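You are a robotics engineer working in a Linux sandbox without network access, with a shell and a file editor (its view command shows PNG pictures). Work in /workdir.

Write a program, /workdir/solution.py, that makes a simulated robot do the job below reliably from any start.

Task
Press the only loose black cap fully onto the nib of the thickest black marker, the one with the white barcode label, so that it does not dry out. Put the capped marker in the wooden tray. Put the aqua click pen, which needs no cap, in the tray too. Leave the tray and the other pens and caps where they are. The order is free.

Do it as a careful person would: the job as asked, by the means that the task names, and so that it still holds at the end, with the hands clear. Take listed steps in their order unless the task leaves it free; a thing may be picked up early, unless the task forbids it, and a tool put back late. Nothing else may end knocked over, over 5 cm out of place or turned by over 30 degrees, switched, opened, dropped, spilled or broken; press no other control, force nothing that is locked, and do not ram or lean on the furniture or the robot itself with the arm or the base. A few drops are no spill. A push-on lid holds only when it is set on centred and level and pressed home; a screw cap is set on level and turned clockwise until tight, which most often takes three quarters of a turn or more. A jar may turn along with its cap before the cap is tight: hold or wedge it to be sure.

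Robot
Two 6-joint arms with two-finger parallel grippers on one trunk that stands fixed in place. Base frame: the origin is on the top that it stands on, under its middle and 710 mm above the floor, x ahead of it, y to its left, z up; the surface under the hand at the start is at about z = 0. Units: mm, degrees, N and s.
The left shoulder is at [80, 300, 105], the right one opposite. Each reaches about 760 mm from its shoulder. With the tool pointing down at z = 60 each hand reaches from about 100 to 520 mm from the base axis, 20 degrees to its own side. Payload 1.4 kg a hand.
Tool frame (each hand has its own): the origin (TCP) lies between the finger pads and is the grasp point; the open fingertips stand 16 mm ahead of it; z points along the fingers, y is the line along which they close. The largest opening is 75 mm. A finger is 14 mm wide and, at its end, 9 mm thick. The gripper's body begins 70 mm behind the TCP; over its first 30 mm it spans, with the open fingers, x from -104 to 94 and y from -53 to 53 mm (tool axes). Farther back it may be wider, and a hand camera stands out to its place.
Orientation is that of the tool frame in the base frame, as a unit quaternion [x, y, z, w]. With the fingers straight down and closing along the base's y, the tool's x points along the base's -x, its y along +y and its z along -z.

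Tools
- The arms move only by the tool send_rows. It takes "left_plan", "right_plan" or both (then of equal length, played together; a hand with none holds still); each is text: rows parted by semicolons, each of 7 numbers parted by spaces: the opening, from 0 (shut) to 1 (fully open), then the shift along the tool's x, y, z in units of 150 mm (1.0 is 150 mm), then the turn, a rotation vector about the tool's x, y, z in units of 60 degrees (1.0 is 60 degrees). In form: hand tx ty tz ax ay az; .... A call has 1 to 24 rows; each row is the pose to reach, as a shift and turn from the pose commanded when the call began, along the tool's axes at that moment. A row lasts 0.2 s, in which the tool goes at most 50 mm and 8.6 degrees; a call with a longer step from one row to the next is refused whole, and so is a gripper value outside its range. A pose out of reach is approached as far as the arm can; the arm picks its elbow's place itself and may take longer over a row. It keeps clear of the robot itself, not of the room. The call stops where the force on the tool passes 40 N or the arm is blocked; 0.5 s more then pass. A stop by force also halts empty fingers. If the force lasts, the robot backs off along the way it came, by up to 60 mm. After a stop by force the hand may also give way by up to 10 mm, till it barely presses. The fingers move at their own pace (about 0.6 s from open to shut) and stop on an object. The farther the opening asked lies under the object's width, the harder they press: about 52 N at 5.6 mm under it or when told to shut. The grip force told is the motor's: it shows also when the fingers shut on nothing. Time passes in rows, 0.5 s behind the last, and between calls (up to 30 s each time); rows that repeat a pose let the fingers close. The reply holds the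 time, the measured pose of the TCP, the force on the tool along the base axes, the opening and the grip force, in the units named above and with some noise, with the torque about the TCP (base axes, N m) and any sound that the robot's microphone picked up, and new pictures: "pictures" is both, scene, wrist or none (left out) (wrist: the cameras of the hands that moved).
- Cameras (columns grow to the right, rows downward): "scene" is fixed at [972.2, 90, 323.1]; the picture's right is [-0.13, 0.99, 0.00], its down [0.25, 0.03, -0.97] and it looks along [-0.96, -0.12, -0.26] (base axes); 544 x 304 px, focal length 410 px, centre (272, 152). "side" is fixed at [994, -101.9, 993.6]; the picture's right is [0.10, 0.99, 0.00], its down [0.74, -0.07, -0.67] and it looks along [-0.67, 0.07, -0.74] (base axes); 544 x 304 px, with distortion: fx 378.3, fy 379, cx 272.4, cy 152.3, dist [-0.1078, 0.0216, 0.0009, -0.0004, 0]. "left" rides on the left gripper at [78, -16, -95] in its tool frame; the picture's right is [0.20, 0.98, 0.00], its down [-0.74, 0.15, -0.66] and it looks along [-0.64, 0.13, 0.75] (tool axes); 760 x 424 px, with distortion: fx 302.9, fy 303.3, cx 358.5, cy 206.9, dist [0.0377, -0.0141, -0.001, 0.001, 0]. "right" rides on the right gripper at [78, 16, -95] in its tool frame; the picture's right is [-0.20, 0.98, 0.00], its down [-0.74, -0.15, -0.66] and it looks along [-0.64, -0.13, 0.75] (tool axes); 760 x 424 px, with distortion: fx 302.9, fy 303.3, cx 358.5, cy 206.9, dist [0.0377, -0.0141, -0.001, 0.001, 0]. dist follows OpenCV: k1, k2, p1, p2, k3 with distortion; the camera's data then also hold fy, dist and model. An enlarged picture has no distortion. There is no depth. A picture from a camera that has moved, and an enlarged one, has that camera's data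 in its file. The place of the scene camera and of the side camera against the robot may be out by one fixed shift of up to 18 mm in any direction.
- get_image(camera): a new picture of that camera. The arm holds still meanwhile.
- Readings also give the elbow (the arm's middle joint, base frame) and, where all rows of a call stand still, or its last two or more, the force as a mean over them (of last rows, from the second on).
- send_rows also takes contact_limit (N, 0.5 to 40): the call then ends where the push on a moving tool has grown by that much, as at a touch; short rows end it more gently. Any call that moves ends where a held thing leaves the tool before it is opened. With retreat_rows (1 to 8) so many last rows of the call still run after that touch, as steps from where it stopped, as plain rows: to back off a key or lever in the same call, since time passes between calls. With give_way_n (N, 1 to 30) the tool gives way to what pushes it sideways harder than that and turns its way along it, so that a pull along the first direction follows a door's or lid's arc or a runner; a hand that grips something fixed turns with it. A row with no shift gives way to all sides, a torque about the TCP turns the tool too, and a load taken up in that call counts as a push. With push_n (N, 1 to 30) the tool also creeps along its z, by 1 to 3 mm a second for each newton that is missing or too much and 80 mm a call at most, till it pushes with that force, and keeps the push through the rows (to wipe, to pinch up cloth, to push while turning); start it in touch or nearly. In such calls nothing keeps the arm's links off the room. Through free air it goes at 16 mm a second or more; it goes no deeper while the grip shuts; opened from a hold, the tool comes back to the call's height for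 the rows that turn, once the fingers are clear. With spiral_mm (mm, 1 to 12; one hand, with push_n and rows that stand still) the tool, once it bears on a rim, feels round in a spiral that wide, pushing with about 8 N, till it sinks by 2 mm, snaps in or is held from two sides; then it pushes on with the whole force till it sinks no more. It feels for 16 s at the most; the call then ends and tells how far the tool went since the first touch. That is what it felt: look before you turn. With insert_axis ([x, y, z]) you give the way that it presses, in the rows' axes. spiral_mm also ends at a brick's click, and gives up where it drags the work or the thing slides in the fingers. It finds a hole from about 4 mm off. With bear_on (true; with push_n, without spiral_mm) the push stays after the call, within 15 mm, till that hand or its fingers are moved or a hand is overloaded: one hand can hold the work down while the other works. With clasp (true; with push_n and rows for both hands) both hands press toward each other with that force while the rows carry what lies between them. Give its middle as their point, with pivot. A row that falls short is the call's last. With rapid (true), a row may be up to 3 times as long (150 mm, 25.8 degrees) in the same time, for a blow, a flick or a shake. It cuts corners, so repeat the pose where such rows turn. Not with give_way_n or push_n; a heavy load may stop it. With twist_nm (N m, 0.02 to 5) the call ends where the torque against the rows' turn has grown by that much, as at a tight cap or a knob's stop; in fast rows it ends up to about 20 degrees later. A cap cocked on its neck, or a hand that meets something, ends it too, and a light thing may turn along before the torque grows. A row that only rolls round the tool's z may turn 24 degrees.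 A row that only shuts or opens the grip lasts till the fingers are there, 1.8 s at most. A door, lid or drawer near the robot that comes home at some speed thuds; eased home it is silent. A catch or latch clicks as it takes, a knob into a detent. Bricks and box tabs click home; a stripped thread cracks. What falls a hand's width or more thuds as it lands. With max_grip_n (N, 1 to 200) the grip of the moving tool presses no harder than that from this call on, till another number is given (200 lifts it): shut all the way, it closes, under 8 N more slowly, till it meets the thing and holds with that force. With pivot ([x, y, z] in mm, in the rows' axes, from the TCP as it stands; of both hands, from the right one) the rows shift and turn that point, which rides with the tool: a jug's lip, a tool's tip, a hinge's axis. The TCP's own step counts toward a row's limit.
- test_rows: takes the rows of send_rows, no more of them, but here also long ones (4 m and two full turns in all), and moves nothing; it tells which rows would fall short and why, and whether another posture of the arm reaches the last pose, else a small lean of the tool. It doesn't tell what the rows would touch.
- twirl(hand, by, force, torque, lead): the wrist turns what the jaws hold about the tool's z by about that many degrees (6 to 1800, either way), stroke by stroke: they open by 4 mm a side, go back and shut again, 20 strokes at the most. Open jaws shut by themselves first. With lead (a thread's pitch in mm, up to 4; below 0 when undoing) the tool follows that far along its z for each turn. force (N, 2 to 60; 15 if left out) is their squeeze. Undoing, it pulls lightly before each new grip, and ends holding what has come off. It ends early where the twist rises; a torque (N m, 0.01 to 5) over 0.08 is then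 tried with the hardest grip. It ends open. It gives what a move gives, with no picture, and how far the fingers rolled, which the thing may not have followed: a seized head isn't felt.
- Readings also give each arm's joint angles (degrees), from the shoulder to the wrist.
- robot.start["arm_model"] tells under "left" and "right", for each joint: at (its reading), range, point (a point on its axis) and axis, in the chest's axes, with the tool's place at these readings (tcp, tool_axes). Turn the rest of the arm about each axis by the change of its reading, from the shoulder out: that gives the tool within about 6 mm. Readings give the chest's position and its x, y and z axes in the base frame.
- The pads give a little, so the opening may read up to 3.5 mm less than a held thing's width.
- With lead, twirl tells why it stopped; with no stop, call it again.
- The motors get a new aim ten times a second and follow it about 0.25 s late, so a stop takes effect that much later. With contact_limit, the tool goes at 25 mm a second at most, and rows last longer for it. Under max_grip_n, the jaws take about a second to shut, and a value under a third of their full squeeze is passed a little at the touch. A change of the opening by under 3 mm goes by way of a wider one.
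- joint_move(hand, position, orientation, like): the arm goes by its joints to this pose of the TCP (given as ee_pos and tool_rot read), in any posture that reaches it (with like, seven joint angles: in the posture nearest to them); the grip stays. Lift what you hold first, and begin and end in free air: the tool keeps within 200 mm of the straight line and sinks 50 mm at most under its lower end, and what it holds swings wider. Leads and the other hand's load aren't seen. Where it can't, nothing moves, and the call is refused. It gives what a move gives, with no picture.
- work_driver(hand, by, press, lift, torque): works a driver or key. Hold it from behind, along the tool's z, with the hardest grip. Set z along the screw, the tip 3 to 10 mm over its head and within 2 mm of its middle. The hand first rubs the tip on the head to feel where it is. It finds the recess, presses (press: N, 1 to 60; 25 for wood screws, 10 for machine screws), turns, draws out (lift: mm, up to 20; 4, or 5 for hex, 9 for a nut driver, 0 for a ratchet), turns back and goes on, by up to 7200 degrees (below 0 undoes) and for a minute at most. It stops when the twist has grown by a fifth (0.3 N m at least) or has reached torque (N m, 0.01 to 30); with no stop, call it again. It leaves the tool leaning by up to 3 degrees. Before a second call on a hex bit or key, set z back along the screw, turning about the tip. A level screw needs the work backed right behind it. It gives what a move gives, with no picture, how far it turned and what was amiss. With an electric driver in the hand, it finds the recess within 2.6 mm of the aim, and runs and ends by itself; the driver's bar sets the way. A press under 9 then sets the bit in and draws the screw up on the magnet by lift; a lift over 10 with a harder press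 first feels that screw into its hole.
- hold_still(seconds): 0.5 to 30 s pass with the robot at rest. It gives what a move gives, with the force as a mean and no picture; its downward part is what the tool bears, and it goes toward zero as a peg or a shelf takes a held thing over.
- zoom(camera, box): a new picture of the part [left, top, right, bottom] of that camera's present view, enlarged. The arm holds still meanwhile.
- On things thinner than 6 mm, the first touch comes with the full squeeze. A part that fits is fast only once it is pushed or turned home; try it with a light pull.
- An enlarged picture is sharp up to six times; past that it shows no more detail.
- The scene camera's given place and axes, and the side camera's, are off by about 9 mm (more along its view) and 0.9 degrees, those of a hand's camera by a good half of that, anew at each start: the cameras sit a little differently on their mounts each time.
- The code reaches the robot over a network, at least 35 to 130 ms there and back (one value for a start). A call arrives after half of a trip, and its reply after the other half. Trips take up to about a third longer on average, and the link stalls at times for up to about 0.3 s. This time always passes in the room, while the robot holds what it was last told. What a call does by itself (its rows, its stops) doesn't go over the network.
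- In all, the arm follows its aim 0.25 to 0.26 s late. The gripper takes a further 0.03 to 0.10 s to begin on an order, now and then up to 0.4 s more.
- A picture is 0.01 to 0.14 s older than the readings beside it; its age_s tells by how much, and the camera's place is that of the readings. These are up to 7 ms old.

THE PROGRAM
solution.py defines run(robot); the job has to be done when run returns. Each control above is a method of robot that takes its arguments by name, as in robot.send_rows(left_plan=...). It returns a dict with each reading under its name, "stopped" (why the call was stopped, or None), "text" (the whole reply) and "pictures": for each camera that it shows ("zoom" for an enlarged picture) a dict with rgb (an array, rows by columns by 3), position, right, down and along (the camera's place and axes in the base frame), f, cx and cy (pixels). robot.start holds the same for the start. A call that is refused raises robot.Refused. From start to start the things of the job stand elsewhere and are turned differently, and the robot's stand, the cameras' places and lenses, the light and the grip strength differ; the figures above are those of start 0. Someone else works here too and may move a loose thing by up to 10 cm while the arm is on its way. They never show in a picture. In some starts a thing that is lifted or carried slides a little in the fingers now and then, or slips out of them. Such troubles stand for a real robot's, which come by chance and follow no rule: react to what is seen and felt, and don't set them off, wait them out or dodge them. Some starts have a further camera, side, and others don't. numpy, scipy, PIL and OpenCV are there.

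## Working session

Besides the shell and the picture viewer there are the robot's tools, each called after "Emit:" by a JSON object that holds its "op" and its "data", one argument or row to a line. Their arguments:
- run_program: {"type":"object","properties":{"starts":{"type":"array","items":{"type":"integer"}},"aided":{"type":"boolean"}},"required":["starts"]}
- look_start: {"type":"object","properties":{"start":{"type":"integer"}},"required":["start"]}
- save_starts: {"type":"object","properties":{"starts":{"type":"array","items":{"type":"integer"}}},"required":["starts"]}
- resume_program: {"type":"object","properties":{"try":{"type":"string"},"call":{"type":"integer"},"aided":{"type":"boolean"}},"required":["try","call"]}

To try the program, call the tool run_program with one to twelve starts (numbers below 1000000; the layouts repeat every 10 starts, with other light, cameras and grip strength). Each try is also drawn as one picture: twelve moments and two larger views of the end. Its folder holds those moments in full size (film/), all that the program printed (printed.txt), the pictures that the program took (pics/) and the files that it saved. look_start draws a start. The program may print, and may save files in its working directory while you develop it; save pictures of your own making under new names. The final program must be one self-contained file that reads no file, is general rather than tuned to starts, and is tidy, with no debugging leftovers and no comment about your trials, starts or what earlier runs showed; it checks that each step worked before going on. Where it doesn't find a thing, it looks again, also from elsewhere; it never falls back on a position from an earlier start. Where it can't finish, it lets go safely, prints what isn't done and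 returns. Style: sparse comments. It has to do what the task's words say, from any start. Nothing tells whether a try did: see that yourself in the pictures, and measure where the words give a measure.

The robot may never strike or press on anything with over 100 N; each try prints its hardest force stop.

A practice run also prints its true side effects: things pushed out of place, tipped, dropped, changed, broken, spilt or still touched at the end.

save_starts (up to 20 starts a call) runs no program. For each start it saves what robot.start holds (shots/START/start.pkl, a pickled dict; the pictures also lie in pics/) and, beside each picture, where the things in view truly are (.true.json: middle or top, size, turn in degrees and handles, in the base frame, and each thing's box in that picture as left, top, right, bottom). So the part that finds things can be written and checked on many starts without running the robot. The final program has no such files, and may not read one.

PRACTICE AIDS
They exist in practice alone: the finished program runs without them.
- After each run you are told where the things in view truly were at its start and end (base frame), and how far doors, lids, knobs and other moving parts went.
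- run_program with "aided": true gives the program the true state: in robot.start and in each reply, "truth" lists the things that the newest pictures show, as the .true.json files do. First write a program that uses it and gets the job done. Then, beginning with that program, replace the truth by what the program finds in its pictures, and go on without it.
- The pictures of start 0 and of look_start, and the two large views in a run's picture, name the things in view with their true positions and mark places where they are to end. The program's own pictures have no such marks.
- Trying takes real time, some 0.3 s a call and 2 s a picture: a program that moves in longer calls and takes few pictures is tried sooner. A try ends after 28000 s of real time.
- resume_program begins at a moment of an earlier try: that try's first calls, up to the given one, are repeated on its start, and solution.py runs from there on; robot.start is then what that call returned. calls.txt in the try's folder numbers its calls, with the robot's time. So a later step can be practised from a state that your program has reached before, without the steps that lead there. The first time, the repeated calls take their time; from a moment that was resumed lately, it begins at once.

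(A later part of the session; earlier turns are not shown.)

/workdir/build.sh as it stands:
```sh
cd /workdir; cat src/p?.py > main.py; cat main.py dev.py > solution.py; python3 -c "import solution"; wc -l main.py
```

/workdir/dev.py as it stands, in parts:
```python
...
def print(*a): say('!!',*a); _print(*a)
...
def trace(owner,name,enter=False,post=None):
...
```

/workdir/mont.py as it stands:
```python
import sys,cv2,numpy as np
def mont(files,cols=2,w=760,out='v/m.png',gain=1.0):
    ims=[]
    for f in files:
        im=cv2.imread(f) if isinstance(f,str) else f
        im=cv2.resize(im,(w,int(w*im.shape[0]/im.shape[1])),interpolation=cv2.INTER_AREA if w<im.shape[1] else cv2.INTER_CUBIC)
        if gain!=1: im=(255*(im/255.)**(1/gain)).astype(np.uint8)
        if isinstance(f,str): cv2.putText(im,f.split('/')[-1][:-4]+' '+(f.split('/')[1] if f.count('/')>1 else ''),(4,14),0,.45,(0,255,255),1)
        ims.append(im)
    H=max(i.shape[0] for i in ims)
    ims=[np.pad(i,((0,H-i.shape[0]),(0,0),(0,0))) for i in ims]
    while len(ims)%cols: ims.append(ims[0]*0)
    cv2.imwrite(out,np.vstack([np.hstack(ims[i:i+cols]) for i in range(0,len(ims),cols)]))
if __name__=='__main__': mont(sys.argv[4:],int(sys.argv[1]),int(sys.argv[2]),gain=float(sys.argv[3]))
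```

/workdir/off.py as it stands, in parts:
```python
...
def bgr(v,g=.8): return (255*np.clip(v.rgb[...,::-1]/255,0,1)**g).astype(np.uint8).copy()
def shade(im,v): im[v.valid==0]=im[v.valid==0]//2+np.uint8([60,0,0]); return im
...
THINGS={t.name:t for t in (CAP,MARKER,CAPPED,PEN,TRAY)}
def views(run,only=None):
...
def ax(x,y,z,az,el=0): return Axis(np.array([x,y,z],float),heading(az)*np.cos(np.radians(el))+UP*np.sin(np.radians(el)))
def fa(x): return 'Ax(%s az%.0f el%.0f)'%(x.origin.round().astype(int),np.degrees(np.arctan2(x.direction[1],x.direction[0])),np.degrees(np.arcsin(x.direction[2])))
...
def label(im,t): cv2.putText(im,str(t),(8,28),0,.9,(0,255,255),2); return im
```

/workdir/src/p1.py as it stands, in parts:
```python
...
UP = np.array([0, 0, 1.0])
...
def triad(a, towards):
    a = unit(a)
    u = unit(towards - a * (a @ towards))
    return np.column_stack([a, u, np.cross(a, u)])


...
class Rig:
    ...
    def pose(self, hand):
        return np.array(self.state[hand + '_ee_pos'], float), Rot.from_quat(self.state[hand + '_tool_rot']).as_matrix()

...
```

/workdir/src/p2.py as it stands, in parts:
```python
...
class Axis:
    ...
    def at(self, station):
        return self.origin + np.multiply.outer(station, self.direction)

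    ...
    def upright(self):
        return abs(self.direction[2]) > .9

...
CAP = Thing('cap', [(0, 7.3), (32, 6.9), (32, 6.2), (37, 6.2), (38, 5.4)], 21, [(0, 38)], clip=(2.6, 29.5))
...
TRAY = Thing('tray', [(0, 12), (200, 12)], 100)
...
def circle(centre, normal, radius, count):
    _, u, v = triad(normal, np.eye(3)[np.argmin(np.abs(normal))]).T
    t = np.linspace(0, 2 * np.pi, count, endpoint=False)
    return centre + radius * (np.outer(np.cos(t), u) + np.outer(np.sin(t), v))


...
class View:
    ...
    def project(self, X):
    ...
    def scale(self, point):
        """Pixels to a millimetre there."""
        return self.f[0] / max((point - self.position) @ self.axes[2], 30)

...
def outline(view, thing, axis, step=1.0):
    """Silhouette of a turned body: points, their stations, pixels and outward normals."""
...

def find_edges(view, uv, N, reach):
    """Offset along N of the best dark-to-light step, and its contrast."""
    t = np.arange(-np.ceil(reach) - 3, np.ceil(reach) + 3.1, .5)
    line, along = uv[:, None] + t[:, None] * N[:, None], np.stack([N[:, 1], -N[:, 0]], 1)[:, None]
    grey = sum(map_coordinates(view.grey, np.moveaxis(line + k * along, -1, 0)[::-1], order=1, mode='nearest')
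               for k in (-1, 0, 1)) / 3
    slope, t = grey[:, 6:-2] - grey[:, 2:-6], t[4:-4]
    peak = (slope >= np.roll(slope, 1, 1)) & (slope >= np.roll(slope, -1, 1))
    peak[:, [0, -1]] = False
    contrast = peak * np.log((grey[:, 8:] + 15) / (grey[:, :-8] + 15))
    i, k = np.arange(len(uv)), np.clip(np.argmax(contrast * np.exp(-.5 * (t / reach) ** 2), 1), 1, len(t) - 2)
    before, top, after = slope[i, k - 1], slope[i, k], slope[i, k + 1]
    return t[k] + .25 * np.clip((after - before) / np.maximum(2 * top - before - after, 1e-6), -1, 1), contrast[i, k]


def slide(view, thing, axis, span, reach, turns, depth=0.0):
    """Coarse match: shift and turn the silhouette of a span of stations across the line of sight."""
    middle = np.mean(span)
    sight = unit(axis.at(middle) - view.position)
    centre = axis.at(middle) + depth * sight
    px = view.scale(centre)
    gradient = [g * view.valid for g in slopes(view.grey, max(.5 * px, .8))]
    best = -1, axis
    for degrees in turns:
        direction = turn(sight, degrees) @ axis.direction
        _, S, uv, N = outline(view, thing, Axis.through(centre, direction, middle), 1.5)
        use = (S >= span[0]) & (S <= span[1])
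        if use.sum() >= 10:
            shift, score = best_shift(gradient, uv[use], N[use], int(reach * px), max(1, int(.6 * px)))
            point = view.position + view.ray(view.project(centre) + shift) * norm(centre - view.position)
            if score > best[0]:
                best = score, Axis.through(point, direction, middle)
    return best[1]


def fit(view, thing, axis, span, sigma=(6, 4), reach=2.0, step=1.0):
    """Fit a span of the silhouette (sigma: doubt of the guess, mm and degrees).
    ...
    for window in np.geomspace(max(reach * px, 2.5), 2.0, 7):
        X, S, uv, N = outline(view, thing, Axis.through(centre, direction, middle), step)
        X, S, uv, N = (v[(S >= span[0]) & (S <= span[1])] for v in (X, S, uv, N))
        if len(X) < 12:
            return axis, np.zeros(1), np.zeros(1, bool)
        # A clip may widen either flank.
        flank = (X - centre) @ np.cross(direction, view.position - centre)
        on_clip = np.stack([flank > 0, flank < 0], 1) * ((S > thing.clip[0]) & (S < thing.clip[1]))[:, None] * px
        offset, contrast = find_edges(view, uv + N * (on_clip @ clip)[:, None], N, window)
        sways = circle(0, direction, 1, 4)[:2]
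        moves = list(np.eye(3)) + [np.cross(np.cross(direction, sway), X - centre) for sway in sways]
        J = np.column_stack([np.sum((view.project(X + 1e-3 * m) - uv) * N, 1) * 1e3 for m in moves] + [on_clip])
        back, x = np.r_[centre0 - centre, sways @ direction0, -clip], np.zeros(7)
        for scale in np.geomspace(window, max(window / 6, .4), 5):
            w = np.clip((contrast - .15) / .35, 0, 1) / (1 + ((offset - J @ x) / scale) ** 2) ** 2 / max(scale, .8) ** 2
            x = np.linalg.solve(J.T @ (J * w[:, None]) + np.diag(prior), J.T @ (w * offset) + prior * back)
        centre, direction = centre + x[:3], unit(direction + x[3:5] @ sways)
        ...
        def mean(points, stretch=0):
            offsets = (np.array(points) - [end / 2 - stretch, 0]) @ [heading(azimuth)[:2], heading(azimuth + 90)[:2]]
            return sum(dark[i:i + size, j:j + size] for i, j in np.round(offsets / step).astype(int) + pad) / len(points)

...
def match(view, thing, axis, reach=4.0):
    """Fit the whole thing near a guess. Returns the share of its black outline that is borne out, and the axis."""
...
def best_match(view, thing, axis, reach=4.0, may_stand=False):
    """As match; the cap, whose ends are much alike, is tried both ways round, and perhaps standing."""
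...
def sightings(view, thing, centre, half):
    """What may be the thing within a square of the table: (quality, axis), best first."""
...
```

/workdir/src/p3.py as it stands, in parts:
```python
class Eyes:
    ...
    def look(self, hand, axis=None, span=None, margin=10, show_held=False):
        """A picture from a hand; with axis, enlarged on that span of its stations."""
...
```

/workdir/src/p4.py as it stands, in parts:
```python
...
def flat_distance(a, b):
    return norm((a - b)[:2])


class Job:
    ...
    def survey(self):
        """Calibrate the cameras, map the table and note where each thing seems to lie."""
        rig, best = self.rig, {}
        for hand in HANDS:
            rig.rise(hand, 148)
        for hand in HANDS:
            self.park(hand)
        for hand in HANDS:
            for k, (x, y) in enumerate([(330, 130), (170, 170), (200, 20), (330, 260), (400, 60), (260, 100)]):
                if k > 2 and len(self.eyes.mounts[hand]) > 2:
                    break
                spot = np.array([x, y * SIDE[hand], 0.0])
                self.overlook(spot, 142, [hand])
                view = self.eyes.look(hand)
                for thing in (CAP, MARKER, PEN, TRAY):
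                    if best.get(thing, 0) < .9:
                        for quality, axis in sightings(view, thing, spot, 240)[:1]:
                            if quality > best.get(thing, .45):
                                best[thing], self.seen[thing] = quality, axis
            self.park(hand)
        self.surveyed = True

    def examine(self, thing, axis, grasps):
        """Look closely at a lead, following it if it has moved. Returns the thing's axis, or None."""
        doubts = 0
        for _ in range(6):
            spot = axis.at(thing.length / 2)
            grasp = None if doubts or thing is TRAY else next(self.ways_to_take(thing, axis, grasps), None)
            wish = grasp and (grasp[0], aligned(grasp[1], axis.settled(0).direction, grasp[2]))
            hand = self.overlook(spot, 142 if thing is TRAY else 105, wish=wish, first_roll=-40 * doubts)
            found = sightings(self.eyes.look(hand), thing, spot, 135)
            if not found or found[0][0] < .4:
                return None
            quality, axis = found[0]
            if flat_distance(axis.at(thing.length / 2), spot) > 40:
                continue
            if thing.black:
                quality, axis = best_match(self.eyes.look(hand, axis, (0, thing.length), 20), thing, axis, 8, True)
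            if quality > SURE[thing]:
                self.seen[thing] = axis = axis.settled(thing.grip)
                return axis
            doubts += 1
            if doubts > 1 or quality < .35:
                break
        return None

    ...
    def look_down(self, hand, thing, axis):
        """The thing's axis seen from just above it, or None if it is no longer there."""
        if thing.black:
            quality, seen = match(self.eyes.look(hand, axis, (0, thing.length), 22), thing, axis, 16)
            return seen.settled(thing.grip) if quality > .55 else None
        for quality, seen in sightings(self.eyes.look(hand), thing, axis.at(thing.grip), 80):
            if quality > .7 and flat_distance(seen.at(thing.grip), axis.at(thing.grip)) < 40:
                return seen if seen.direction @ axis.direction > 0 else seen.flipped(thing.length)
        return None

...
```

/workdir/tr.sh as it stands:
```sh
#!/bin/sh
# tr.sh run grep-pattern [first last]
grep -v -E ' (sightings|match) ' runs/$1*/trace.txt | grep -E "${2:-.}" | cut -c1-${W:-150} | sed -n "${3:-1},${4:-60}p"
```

```bash
cd /workdir; cat > t9.py <<'E'
from off import *
ks=[22,24,27,32,46]; V=views('012_start19',ks+[k-1 for k in ks]); ims=[]
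for k in ks:
    v=V[k-1]; f=sightings(V[k-2],CAP,np.array([246,-153,0.]),135)
    q,a=best_match(v,CAP,f[0][1],8,True); a2,S,good=fit(v,CAP,a,(0,38),(10,4)); print(k,round(q,2),good.mean().round(2),fa(a2),[ (s,good[(S>=s)&(S<e)].mean().round(1),((S>=s)&(S<e)).sum()) for s,e in((0,.1),(.1,31),(31,39))])
    c=v.project(a.at(19)); K=10/v.scale(a.at(19))
    M=np.array([[K,0,190-K*c[0]],[0,K,250-K*c[1]]]); im=cv2.warpAffine(bgr(v,.55),M,(380,500),flags=cv2.INTER_CUBIC)
    for u in outline(v,CAP,a)[2]: cv2.circle(im,tuple(np.round(M@np.r_[u,1]).astype(int)),1,(0,255,0),-1)
    ims.append(label(im,k))
mont(ims,5,380)
E
python3 t9.py
```

```text
22 0.56 0.55 Ax([ 240 -151    5] az-37 el89) [(0, np.float64(0.4), np.int64(19)), (0.1, np.float64(0.4), np.int64(62)), (31, np.float64(0.8), np.int64(44))]
24 0.66 0.65 Ax([ 240 -150    6] az-16 el89) [(0, np.float64(0.6), np.int64(19)), (0.1, np.float64(0.5), np.int64(62)), (31, np.float64(0.9), np.int64(38))]
27 0.39 0.41 Ax([ 242 -151    6] az-58 el88) [(0, np.float64(0.3), np.int64(19)), (0.1, np.float64(0.2), np.int64(62)), (31, np.float64(0.8), np.int64(38))]
32 0.43 0.42 Ax([ 241 -151    6] az-56 el88) [(0, np.float64(0.3), np.int64(19)), (0.1, np.float64(0.2), np.int64(62)), (31, np.float64(0.9), np.int64(37))]
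46 0.95 0.95 Ax([ 241 -151    2] az18 el88) [(0, np.float64(0.8), np.int64(19)), (0.1, np.float64(1.0), np.int64(62)), (31, np.float64(0.9), np.int64(38))]
```

View /workdir/v/m.png

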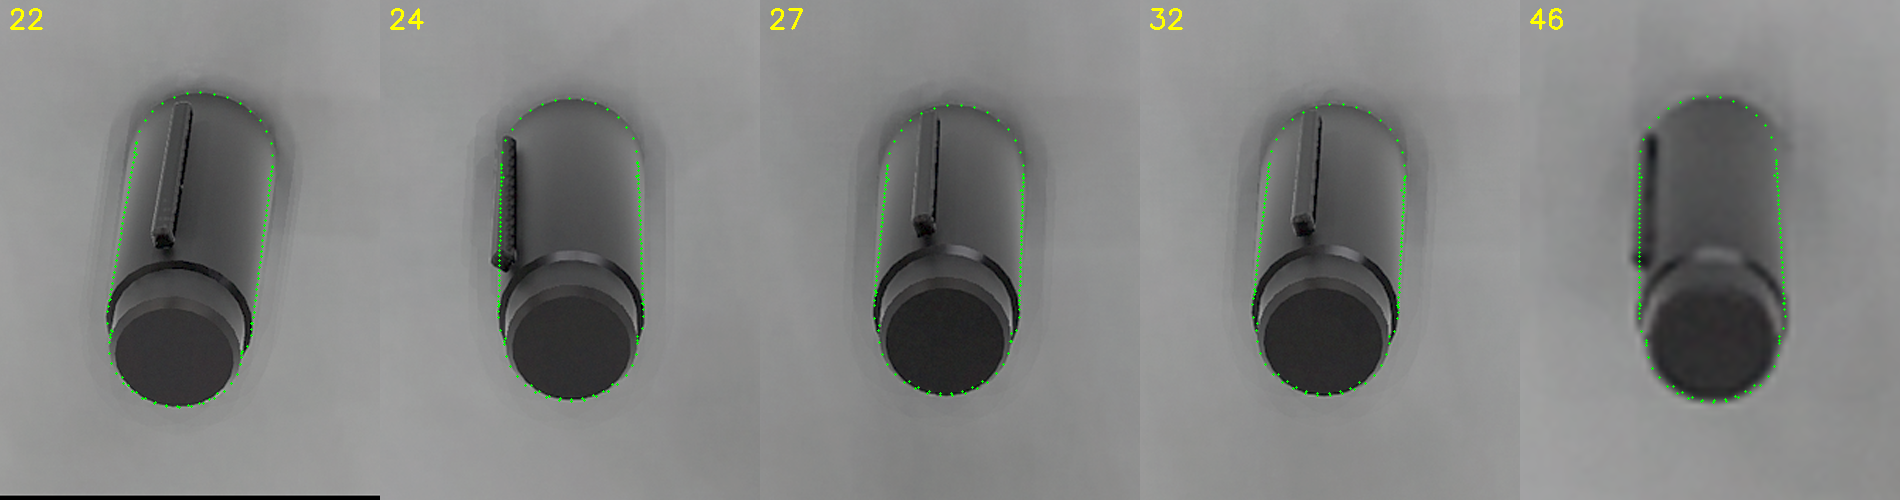

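```bash
cd /workdir; nproc; cat > bench.py <<'E'
from off import *
import multiprocessing as mp
def collect():
    B=[]
    for run in sorted(glob.glob('runs/012_start*'))+['runs/011_start5']:
        r=run.split('/')[1]; T=open(run+'/trace.txt').read().split('\n'); ks={}
        for i,l in enumerate(T):
            m=re.search(r' p(\d+) +sightings (cap|marker|capped marker) \[\[[\d.]+ Ax\(\[ *(-?\d+) +(-?\d+) +(-?\d+)\] az(-?\d+) el(-?\d+)',l)
            if m and i+1<len(T) and ' match ' in T[i+1] and int(m[1])<(330 if '19' in r else 60): ks[int(m[1])+1]=(m[2],ax(*map(float,m.groups()[2:])))
        ks=dict(list(ks.items())[:40 if '19' in r else 5])
        V=views(r,list(ks))
        for k,(n,a) in ks.items():
            v=V[k-1]; v.e=v.rig=v.eyes=None; B.append((r[-2:],k,n,a,v))
    return B
B=collect()
def f(i):
    r,k,n,a,v=B[i]; q,b=best_match(v,THINGS[n],a,8,True); return q,b.at(THINGS[n].length/2),b.upright()
for W in eval(sys.argv[1]):
    CW=W
    with mp.Pool() as P: R=P.map(f,range(len(B)))
    g={}
    for (r,k,n,a,v),(q,c,up) in zip(B,R):
        key=n
        if r=='19' and k>20 and n=='cap': key='stand' if flat_distance(c,np.array([246,-153,0]))<35 else 'false'
        g.setdefault(key,[]).append('%d%s'%(q*100,'^'*int(up)))
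    print(W); [print('  ',k,' '.join(v)) for k,v in g.items()]
E
python3 - <<'E'
s=open('src/p2.py').read()
a=s.index('def find_edges('); b=s.index('def slide(')
s=s[:a]+'''def find_edges(view, uv, N, reach, flank):
    """Offset along N of the best dark-to-light step, and its contrast over so many pixels to either side."""
    side = int(2 * flank)
    t = np.arange(-2 * np.ceil(reach) - 2 - side, 2 * np.ceil(reach) + 3 + side) / 2
    line, along = uv[:, None] + t[:, None] * N[:, None], np.stack([N[:, 1], -N[:, 0]], 1)[:, None]
    grey = sum(map_coordinates(view.grey, np.moveaxis(line + k * along, -1, 0)[::-1], order=1, mode='nearest')
               for k in (-1, 0, 1)) / 3
    slope, t = grey[:, side + 2:2 - side] - grey[:, side - 2:-side - 2], t[side:-side]
    peak = (slope >= np.roll(slope, 1, 1)) & (slope >= np.roll(slope, -1, 1))
    peak[:, [0, -1]] = False
    contrast, broad = (peak * np.log((grey[:, side + k:grey.shape[1] - side + k] + 15) / (grey[:, side - k:-side - k] + 15))
                       for k in (4, side))
    i, k = np.arange(len(uv)), np.clip(np.argmax(contrast * np.exp(-.5 * (t / reach) ** 2), 1), 1, len(t) - 2)
    before, top, after = slope[i, k - 1], slope[i, k], slope[i, k + 1]
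    offset = t[k] + .25 * np.clip((after - before) / np.maximum(2 * top - before - after, 1e-6), -1, 1)
    return offset, np.minimum(np.maximum(contrast, broad), 2.5 * contrast)[i, k]


'''+s[b:]
s=s.replace("(on_clip @ clip)[:, None], N, window)","(on_clip @ clip)[:, None], N, window, max(2, CW * px))")
open('src/p2.py','w').write(s)
E
time python3 bench.py "[0,1,2]"
```

```text
2multiprocessing.pool.RemoteTraceback: 
"""
Traceback (most recent call last):
  File "/workdir/bench.py", line 17, in f
    r,k,n,a,v=B[i]; q,b=best_match(v,THINGS[n],a,8,True); return q,b.at(THINGS[n].length/2),b.upright()
                        ~~~~~~~~~~^^^^^^^^^^^^^^^^^^^^^^
  File "<string>", line 679, in best_match
  File "<string>", line 679, in <genexpr>
  File "<string>", line 650, in match
  File "<string>", line 588, in fit
NameError: name 'CW' is not defined
"""

The above exception was the direct cause of the following exception:

Traceback (most recent call last):
  File "/workdir/bench.py", line 20, in <module>
    with mp.Pool() as P: R=P.map(f,range(len(B)))
                           ~~~~~^^^^^^^^^^^^^^^^^
NameError: name 'CW' is not defined

real	0m43.234s
user	0m32.924s
sys	0m10.938s
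```

```bash
cd /workdir; sed -i 's/^    CW=W/    import off; off.CW=W/' bench.py; time python3 bench.py "[0,1,2]"
```

```text
0
   cap 92 92 88 85 82 88 87 95 94 93 92 92 91
   marker 93 70 93 88 89 91 90 82 82 84 85 89 92 91 92 91 76 90 92 91
   capped marker 89 90 79 85
   stand 55^ 65^ 42^ 42^ 42^ 51^ 63^ 54^ 65^ 33^ 49^ 62^ 68^ 55^ 63^ 40^ 34^ 46^ 39^ 54^
   false 54 55 57 54 63 54 45^ 46^ 41 33 37^ 54 48 37 59^ 57^ 45^
1
   cap 96 92 88 88 84 88 88 97 96 95 92 92 91
   marker 93 76 91 88 89 91 90 83 84 84 85 89 92 91 92 91 76 90 92 91
   capped marker 90 90 79 85
   stand 68^ 72^ 54^ 56^ 60^ 54^ 73^ 68^ 69^ 59^ 64^ 66^ 77^ 70^ 74^ 57^ 49^ 62^ 56^ 73^
   false 60 58 58 57 64 54 44^ 46 55 45 37^ 53 59^ 57 65^ 59^ 44
2
   cap 95 92 90 87 88 88 89 96 96 95 92 93 91
   marker 93 77 93 88 89 92 90 85 86 85 87 90 92 91 93 91 77 91 92 91
   capped marker 91 88 80 84
   stand 80^ 80^ 67^ 69^ 70^ 64^ 78^ 82^ 76^ 62^ 57^ 78^ 84^ 80^ 84^ 67^ 61^ 62^ 66^ 73^
   false 56 50 58 55 63 56 46^ 49^ 54 46 37^ 53 63^ 53 63^ 59^ 48^
real	1m58.602s
user	2m55.883s
sys	0m9.766s
```

```bash
cd /workdir; sed -i 's/max(2, CW \* px)/max(2, 2 * px)/' src/p2.py; cat > t9.py <<'E'
from off import *
T=open('runs/012_start19/trace.txt').read().split('\n'); ks={}
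for i,l in enumerate(T):
    m=re.search(r' p(\d+) +sightings (cap) \[\[[\d.]+ Ax\(\[ *(-?\d+) +(-?\d+) +(-?\d+)\] az(-?\d+) el(-?\d+)',l)
    if m and ' match ' in T[i+1] and 20<int(m[1])<330: ks[int(m[1])+1]=ax(*map(float,m.groups()[2:]))
ks=dict(list(ks.items())[:44]); V=views('012_start19',list(ks)+[k-1 for k in ks]); o=[]
for k,a in ks.items():
    q,b=best_match(V[k-1],CAP,a,8,True)
    if b.upright():
        q2,b2=match(V[k-2],CAP,b,2); o.append('%d(%d,%d,%d):%d/%d'%(k,*b.at(19),q*100,q2*100))
print(' '.join(o))
E
python3 t9.py
```

```text
22(240,-151,24):80/94 24(240,-150,24):80/97 27(242,-151,24):67/89 32(242,-151,23):69/91 34(241,-150,23):70/83 45(243,-150,14):64/90 47(239,-150,26):78/94 90(240,-149,23):82/93 92(239,-149,26):76/97 95(246,-148,12):62/86 110(364,76,11):46/56 113(245,-150,13):57/90 125(350,75,37):49/46 140(239,-150,25):78/90 142(239,-150,25):84/97 149(436,-418,9):37/41 170(310,247,21):63/71 183(373,275,28):63/72 189(366,102,7):59/71 195(241,-149,23):80/92 197(239,-150,25):84/97 200(242,-151,23):67/89 205(243,-151,25):61/68 216(244,-150,13):62/91 219(242,-151,24):66/88 228(364,77,10):48/60 247(241,-150,25):73/94 249(239,-149,25):81/96 266(349,76,22):51/57 275(241,-150,23):82/95 277(241,-151,25):56/86 280(246,-149,12):58/79 285(191,-9,7):45/54
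```

```bash
cd /workdir; cat > ed.py <<'E'
def sub(f,a,b,cnt=1):
    s=open(f).read(); assert a in s,(f,a); open(f,'w').write(s.replace(a,b,cnt))
def between(f,a,b,new):
    s=open(f).read(); i=s.index(a); j=s.index(b,i) if b else len(s); open(f,'w').write(s[:i]+new+s[j:])
p1,p2,p3,p4=['src/p%d.py'%i for i in (1,2,3,4)]
E
python3 - <<'E'
from ed import *
sub(p4,"            found = sightings(self.eyes.look(hand), thing, spot, 135)\n","            view = self.eyes.look(hand)\n            found = sightings(view, thing, spot, 135)\n")
sub(p4,"thing, axis, 8, True)\n","""thing, axis, 8, True)
                if axis.upright():
                    quality, axis = match(view, thing, axis, 2)
""")
sub(p4,"""            quality, seen = match(self.eyes.look(hand, axis, (0, thing.length), 22), thing, axis, 16)
""","""            view = self.eyes.look(hand, None if axis.upright() else axis, (0, thing.length), 22)
            quality, seen = match(view, thing, axis, 16)
""")
E
sh build.sh; ./tr.sh 012_start19 'lay_aside|grip left' 1 8
```

```text
1439 main.py
   97 c66  p20    grip left 0 gap 14.9 f 59
  350 c209 p82   > lay_aside left
  366 c216 p82    grip left 28 gap 27.9 f 0
```

Emit:
{"op": "resume_program", "data": {
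  "try": "runs/012_start19",
  "call": 217
}}

```text
start 19: the program ran to its end; ended at 782 s after 341 calls; force stops 0; side effects: none; picture: runs/014_start19/film.png
truly, at the start (base frame, mm): thick black marker middle [180.0, 169.0, 8.0], turned -180.0 degrees; wooden pen tray middle [428.0, -146.0, 12.0], turned -10.0 degrees; aqua click pen middle [460.0, 64.0, 5.0], turned -160.0 degrees; black brush pen middle [373.0, 284.0, 5.0], turned -98.0 degrees; black double marker middle [367.0, 272.0, 5.0], turned -99.0 degrees; pen holder middle [477.0, 376.0, 51.0], turned -83.0 degrees; peach gel pen middle [346.0, 265.0, 5.0], turned -99.0 degrees; black sign pen middle [357.0, 239.0, 5.0], turned -99.0 degrees; grey twin-tip pen middle [337.0, 256.0, 4.0], turned -100.0 degrees; olive gel pen middle [333.0, 329.0, 4.0], turned -94.0 degrees; long double marker cap middle [302.0, 283.0, 6.0], turned 81.0 degrees; grey rollerball pen middle [334.0, 365.0, 5.0], turned -92.0 degrees; phone stand middle [452.0, -423.0, 37.0], turned -114.0 degrees; white gel pen cap middle [340.0, 156.0, 4.0], turned -90.0 degrees; frosted gel pen middle [300.0, 181.0, 4.0], turned -97.0 degrees; charcoal pencil guard middle [369.0, 143.0, 4.0], turned -88.0 degrees
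truly, at the end (base frame, mm): thick black marker middle [440.0, -136.0, 14.0], turned 80.0 degrees; wooden pen tray middle [427.0, -148.0, 12.0], turned -11.0 degrees; aqua click pen middle [420.0, -161.0, 9.0], turned -101.0 degrees; long double marker cap middle [302.0, 283.0, 6.0], turned 81.0 degrees; grey twin-tip pen middle [337.0, 256.0, 4.0], turned -100.0 degrees; peach gel pen middle [346.0, 265.0, 5.0], turned -99.0 degrees; black sign pen middle [357.0, 239.0, 5.0], turned -99.0 degrees; black double marker middle [367.0, 272.0, 5.0], turned -99.0 degrees; olive gel pen middle [333.0, 329.0, 4.0], turned -94.0 degrees; black brush pen middle [373.0, 284.0, 5.0], turned -98.0 degrees; frosted gel pen middle [300.0, 181.0, 4.0], turned -97.0 degrees; grey rollerball pen middle [334.0, 365.0, 5.0], turned -92.0 degrees; white gel pen middle [286.0, 156.0, 4.0], turned -90.0 degrees; white gel pen cap middle [340.0, 156.0, 4.0], turned -90.0 degrees; black charcoal pencil middle [308.0, 141.0, 4.0], turned -88.0 degrees; grey twin marker middle [324.0, 126.0, 11.0], turned -88.0 degrees
truly, parts that move: pen button slides from 0 (shut) to 5 (open) mm: -0 at the start, -0 to -0 on the way, -0 at the end; broad pen nib turns from 0 (shut) to 2 (open) degrees: 0 at the start, 0 to 0 on the way, 0 at the end; pen tip slides from 0 (shut) to 4 (open) mm: 0 at the start, 0 to 0 on the way, 0 at the end
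Setback: the cap does not hold
Setback: the capped marker could not be laid in the tray
Setback: the capped marker could not be laid in the tray
Setback: the capped marker slipped from the right hand
Done: the capped marker and the aqua pen lie in the tray.
```

```bash
cd /workdir; W=125 ./tr.sh 014 . 1 300 | grep -v -E 'find|see_|look_down' | sed -n '2,125p'
```

```text
  367 c1   p0    TEXT ['left hand out of reach, approached as far as the arm can: row 1 (row 1: the arm would meet the other 
  369 c2   p0    TEXT ['right hand out of reach, approached as far as the arm can: row 1 (row 1: the arm would meet the other
  369 c3   p0    TEXT ['left hand out of reach, approached as far as the arm can: row 1 (row 1: the arm would meet the other 
  370 c4   p0    TEXT ['left hand out of reach, approached as far as the arm can: row 1 (row 1: the arm would meet the other 
  426 c27  p7   > put_cap_on 0
  431 c31  p9     examine marker Ax([175 -97  13] az83 el0)
  431 c31  p9    > pick marker left [ 1.   0.  -0.2] 0
  442 c38  p11    touch_down 0.4 z=22.6 F=[-0.2, 0.5, 0.6]
  443 c39  p11    grip left 0 gap 14.8 f 59
  444 c40  p11   pick  -> True
  448 c45  p13    examine cap Ax([ 227 -210    8] az76 el0)
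  448 c45  p13   > pick cap right [-1.  -0.  -0.3] 0
  461 c53  p15    touch_down 1.5 z=18.3 F=[0.3, -0.6, 1.0]
  462 c54  p15    grip right 0 gap 13.9 f 59
  463 c55  p15   pick  -> True
  463 c55  p15   capping_line 0 -> Ax([ 215 -120   72] az160 el0)
  490 c76  p23   drive to 21 F0.0: depth 17.0 off [ 1.2  0.9 -4.8] ang 1.6 Fm 3.9 0.4 gaps 14.8 13.4
  491 c78  p24   drive to 21 F2.0: depth 23.6 off [ 1.2  2.3 -5. ] ang 0.3 Fm 0.7 -1.0 gaps 14.8 13.4
  495 c80  p25   drive to 21 F2.0: depth 23.8 off [ 1.1  3.1 -4.5] ang 0.5 Fm 6.2 -1.9 gaps 14.8 13.4
  497 c82  p26   drive to 31 F2.0: depth 25.8 off [ 1.   2.6 -4. ] ang 1.9 Fm 7.0 -3.2 gaps 14.8 13.4
  498 c84  p27   drive to 31 F4.0: depth 27.2 off [ 1.   3.2 -4. ] ang 2.0 Fm 4.1 -3.9 gaps 14.8 13.4
  499 c86  p28   drive to 31 F6.0: depth 28.2 off [ 0.8  3.1 -3.2] ang 1.9 Fm 8.2 -4.4 gaps 14.8 13.4
  500 c88  p29   drive to 31 F8.0: depth 29.7 off [ 0.8  3.2 -3.3] ang 1.1 Fm 12.4 -5.4 gaps 14.8 13.4
  501 c90  p30   drive to 31 F10.0: depth 31.0 off [ 0.8  3.4 -3. ] ang 0.7 Fm 10.3 -8.3 gaps 14.8 13.4
  502 c92  p31   drive to 31 F12.0: depth 32.0 off [ 0.8  4.  -3.1] ang 0.8 Fm 15.4 -11.7 gaps 14.8 13.4
  503 c94  p32   drive to 31 F14.0: depth 33.2 off [ 0.7  4.  -2.6] ang 0.4 Fm 9.6 -14.9 gaps 14.8 13.4
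  504 c96  p33   drive to 31 F16.0: depth 34.5 off [ 0.6  3.7 -2.3] ang 0.1 Fm 19.2 -16.1 gaps 14.8 13.4
  505 c98  p34   drive to 31 F18.0: depth 35.1 off [ 0.5  4.3 -2.1] ang 0.2 Fm 15.6 -15.8 gaps 14.8 13.4
  506 c100 p35   drive to 31 F20.0: depth 36.6 off [ 0.5  4.8 -1.8] ang 0.4 Fm 17.5 -19.8 gaps 14.8 13.4
  507 c102 p36   drive to 31 F22.0: depth 38.7 off [ 0.4  6.1 -1.5] ang 0.9 Fm 24.5 -21.1 gaps 14.8 13.4
  511 c104 p37   drive to 29 F0.0: depth 23.2 off [ 1.2  1.7 -4.8] ang 2.0 Fm 2.8 -1.9 gaps 14.8 13.4
  513 c106 p38   drive to 29 F-3.0: depth 15.7 off [ 1.3  0.3 -5.2] ang 3.6 Fm 3.0 2.7 gaps 14.8 13.4
  514 c108 p39   drive to 16 F0.0: depth 11.2 off [ 1.   1.  -4.2] ang 1.3 Fm -0.9 0.3 gaps 14.8 13.4
  518 c110 p39  !! Setback: the cap does not hold
  518 c110 p39  > recover the cap does not hold
  518 c110 p39  > put_cap_on 1
  518 c110 p39   capping_line 1 -> Ax([ 215 -120   72] az150 el0)
  534 c130 p47   drive to 21 F0.0: depth 11.1 off [-0.5  0.2  1.8] ang 2.9 Fm 4.6 -1.3 gaps 14.8 13.4
  535 c132 p48   drive to 21 F2.0: depth 22.1 off [-1.  -0.4  3.9] ang 0.6 Fm 4.5 -3.8 gaps 14.8 13.4
  539 c134 p49   drive to 21 F2.0: depth 21.3 off [-0.8 -0.8  3.2] ang 0.9 Fm 4.0 -2.6 gaps 14.8 13.4
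  541 c136 p50   drive to 31 F2.0: depth 23.1 off [-1.1  0.3  4.3] ang 2.2 Fm 8.4 -3.9 gaps 14.8 13.4
  545 c138 p51   drive to 21 F2.0: depth 30.1 off [-1.2 -2.3  4.6] ang 2.5 Fm 0.8 -1.1 gaps 14.8 13.4
  546 c140 p52   drive to 31 F2.0: depth 32.3 off [-1.4 -1.3  5.4] ang 1.1 Fm 6.2 -1.8 gaps 14.8 13.4
  547 c142 p53   drive to 31 F4.0: depth 34.0 off [-1.5 -0.5  6. ] ang 1.0 Fm 9.2 -0.6 gaps 14.8 13.4
  549 c144 p54   drive to 31 F6.0: depth 35.1 off [-1.7  0.   6.6] ang 1.0 Fm 7.6 -4.5 gaps 14.8 13.4
  550 c146 p55   drive to 31 F8.0: depth 36.6 off [-1.8  0.4  7.2] ang 1.6 Fm 7.8 -5.8 gaps 14.8 13.4
  550 c147 p55    TEXT ['heard: snap']
  551 c148 p56   drive to 31 F10.0: depth 38.6 off [-2.1  0.4  8.1] ang 2.0 Fm 3.3 -6.5 gaps 14.8 13.4
  553 c150 p57   drive to 29 F0.0: depth 30.6 off [-1.4 -1.6  5.3] ang 1.1 Fm -1.1 3.0 gaps 14.8 13.4
  554 c152 p58   drive to 29 F-3.0: depth 28.2 off [-1.1 -2.4  4.3] ang 0.7 Fm -6.0 3.4 gaps 14.8 13.4
  555 c154 p59   drive to 28 F0.0: depth 30.1 off [-1.3 -2.1  5. ] ang 1.1 Fm -4.0 4.0 gaps 14.8 13.4
  556 c155 p59   grip right 42 gap 42.2 f 0
  562 c158 p59  > stow capped marker
  566 c163 p61    examine tray Ax([ 529 -158    9] az172 el0)
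  566 c163 p61   > lay_aside left ..
  576 c168 p61    touch_down 12.5 z=28.8 F=[0.6, -1.2, 1.7]
  577 c169 p61    grip left 28 gap 28.1 f 0
  580 c172 p61     TEXT ['right hand out of reach, approached as far as the arm can: row 8 (row 8: the arm would meet the oth
  582 c173 p61     TEXT ['right hand out of reach, approached as far as the arm can: row 1 (row 1: the arm would meet the oth
  583 c175 p63    examine capped marker Ax([ 218 -134   17] az106 el0)
  583 c175 p63   > pick capped marker right [-1. -0.  0.] 0
  583 c176 p63    TEXT ['right hand out of reach, approached as far as the arm can: row 1 (row 1: the arm would meet the othe
  585 c177 p63    TEXT ['right hand out of reach, approached as far as the arm can: row 1 (row 1: the arm would meet the othe
  586 c179 p64    TEXT ['right hand out of reach, approached as far as the arm can: row 1 (row 1: the arm would meet the othe
  588 c181 p65    TEXT ['right hand out of reach, approached as far as the arm can: row 1 (row 1: the arm would meet the othe
  589 c181 p65   pick  -> False
  589 c182 p65     TEXT ['right hand out of reach, approached as far as the arm can: row 1 (row 1: the arm would meet the oth
  590 c183 p65     TEXT ['right hand out of reach, approached as far as the arm can: row 1 (row 1: the arm would meet the oth
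  590 c185 p67    examine capped marker Ax([ 218 -134   17] az106 el0)
  590 c185 p67   > pick capped marker right [-1.  -0.   0.2] 0
  602 c192 p69    touch_down -1.1 z=19.1 F=[-0.2, 1.0, 2.6]
  603 c193 p69    grip right 0 gap 15.1 f 59
  605 c194 p69   pick  -> True
  625 c212 p76  !! Setback: the capped marker could not be laid in the tray
  625 c212 p76  > recover the capped marker could not be laid in the tray
  625 c212 p76  > stow capped marker
  632 c217 p77    examine tray Ax([ 534 -187   12] az166 el0)
  647 c233 p84  !! Setback: the capped marker could not be laid in the tray
  647 c233 p84  > recover the capped marker could not be laid in the tray
  647 c233 p84  > stow capped marker
  651 c236 p85    examine tray Ax([ 536 -186   16] az166 el0)
  653 c238 p85   TEXT ['heard: thud, thud', 'stopped in row 5 (right hand): the held thing left the tool; the commanded pose 
  655 c238 p85  !! Setback: the capped marker slipped from the right hand
  655 c238 p85  > recover the capped marker slipped from the right hand
  656 c239 p85   grip right 40 gap 40.2 f 0
  656 c239 p85  > stow capped marker
  659 c242 p86    examine tray Ax([ 528 -159    8] az172 el0)
  662 c246 p88    examine capped marker Ax([ 392 -133   14] az-14 el0)
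  662 c246 p88   > pick capped marker right [-1. -0.  0.] 0
  675 c254 p90    touch_down 4.6 z=22.1 F=[-1.6, -1.3, 0.2]
  676 c255 p90    grip right 0 gap 15.2 f 59
  677 c256 p90   pick  -> True
  685 c264 p92   touch_down 3.5 z=22.3 F=[0.8, 1.1, 1.2]
  686 c265 p92   grip right 28 gap 28.1 f 0
  688 c266 p92  > check_tray [capped marker]
  689 c268 p93    examine tray Ax([ 527 -159    9] az172 el0)
  692 c271 p94  check_tray [capped marker]
  692 c271 p94  > stow aqua pen
  695 c274 p95    examine tray Ax([ 528 -161    9] az172 el0)
  699 c277 p96    examine aqua pen Ax([482   2   5] az106 el0)
  699 c277 p96   > pick aqua pen left [ 1.   0.  -0.2] 0
  704 c284 p98    touch_down 11.3 z=27.5 F=[-1.7, 0.8, -1.8]
  706 c285 p98    grip left 0 gap 0.0 f 46
  706 c286 p98    grip left 30 gap 30.0 f 0
  708 c287 p98   pick  -> False
  710 c290 p99    examine aqua pen Ax([481   3   5] az106 el0)
  710 c290 p99   > pick aqua pen left [ 0.9  0.  -0.4] 0
  718 c298 p101   touch_down 5.8 z=21.3 F=[0.5, -0.2, 1.7]
  718 c299 p101   grip left 0 gap 6.9 f 59
  720 c300 p101  pick  -> True
  720 c300 p101  > lay_aside left ..
  728 c304 p101   touch_down 8.6 z=24.1 F=[-0.9, 1.1, 0.4]
  729 c305 p101   grip left 20 gap 19.9 f 0
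  735 c310 p102   examine aqua pen Ax([158  -6   5] az-34 el0)
  735 c310 p102  > pick aqua pen right [ 1.  0. -0.] 0
  748 c318 p104   touch_down 1.3 z=17.8 F=[-0.1, 1.6, 1.8]
  749 c319 p104   grip right 0 gap 7.5 f 59
  750 c320 p104  pick  -> True
  768 c330 p106  touch_down 4.3 z=24.2 F=[-0.9, 0.0, -0.4]
  769 c331 p106  grip right 20 gap 20.5 f 0
  770 c332 p106 > check_tray [aqua pen capped marker]
  772 c334 p107   examine tray Ax([ 527 -159    9] az172 el0)
  774 c337 p108 check_tray [aqua pen capped marker]
  774 c337 p108 > finish 
```

```bash
cd /workdir; grep -E 'c(19[5-9]|2[0-3][0-9]) ' runs/014*/trace.txt | grep -E 'sightings tray|TEXT' | cut -c1-130 | head -20; cat > t9.py <<'E'
from off import *
ks=[70,71,72,73,77,78]; V=views('014',ks); ims=[]
for k in ks:
    v=V[k-1]; im=shade(bgr(v,.7),v); p=v.rig.pose(v.hand)[0]
    for q,a in sightings(v,TRAY,p,120):
        F=triad(a.direction,UP)
        for z in(-12,12):
            c=v.project(a.at(100)+np.array([(x*100,z,y*55) for x,y in((1,1),(1,-1),(-1,-1),(-1,1))])@F.T); cv2.polylines(im,[c.astype(np.int32)],True,(0,255,0),1)
        print(k,v.hand,p,round(q,2),a.at(100),fa(a))
    ims.append(label(im,k))
mont(ims,3,600)
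E
python3 t9.py
```

```text
  614 c199 p70   sightings tray [[0.93 Ax([ 570 -167    6] az172 el2)]]
  616 c201 p71   sightings tray [[0.83 Ax([ 527 -163    8] az171 el2)]]
  618 c203 p72   sightings tray [[0.93 Ax([ 568 -167    6] az171 el2)]]
  619 c205 p73   sightings tray [[0.83 Ax([ 527 -164    8] az171 el2)]]
  621 c207 p74   sightings tray [[0.93 Ax([ 570 -167    6] az172 el1)]]
  623 c210 p75   sightings tray [[0.83 Ax([ 527 -164    7] az171 el2)]]
  625 c212 p76   sightings tray [[0.93 Ax([ 569 -167    6] az171 el1)]]
  632 c217 p77     sightings tray [[1.00 Ax([ 534 -187   15] az166 el-1)]]
  636 c220 p78   sightings tray [[0.88 Ax([ 526 -163    8] az171 el2)]]
  637 c222 p79   sightings tray [[0.93 Ax([ 569 -167    6] az172 el2)]]
  639 c224 p80   sightings tray [[0.83 Ax([ 612 -177    5] az171 el2)]]
  641 c226 p81   sightings tray [[0.74 Ax([ 328 -136   13] az-8 el-1)]]
  643 c228 p82   sightings tray [[0.93 Ax([ 559 -166    7] az172 el1)]]
  645 c230 p83   sightings tray [[0.87 Ax([ 601 -175    6] az171 el2)]]
  647 c233 p84   sightings tray [[0.74 Ax([ 526 -165    9] az171 el2)]]
  651 c236 p85     sightings tray [[0.94 Ax([ 535 -186   19] az166 el-2)]]
  653 c238 p85   TEXT ['heard: thud, thud', 'stopped in row 5 (right hand): the held thing left the tool; the commanded pose is no
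70 right [ 431.  -128.9   78.2] 0.93 [ 471.5 -152.5    8.3] Ax([ 570 -167    6] az172 el2)
71 right [ 472.7 -138.1   77.5] 0.83 [ 428.2 -148.2   11. ] Ax([ 527 -163    8] az171 el2)
72 right [ 427.7 -133.4   77.4] 0.98 [ 468.  -151.9    8.8] Ax([ 567 -167    6] az171 el2)
73 right [ 470.2 -136.8   80.9] 0.83 [ 428.3 -148.5   11. ] Ax([ 527 -164    8] az171 el2)
77 left [403.9 -69.6 128.6] 1.0 [ 437.4 -162.8   12.3] Ax([ 534 -187   15] az166 el-1)
78 right [ 440.1 -147.3   78.2] 0.88 [ 427.9 -147.2   10.8] Ax([ 527 -163    8] az171 el2)
```

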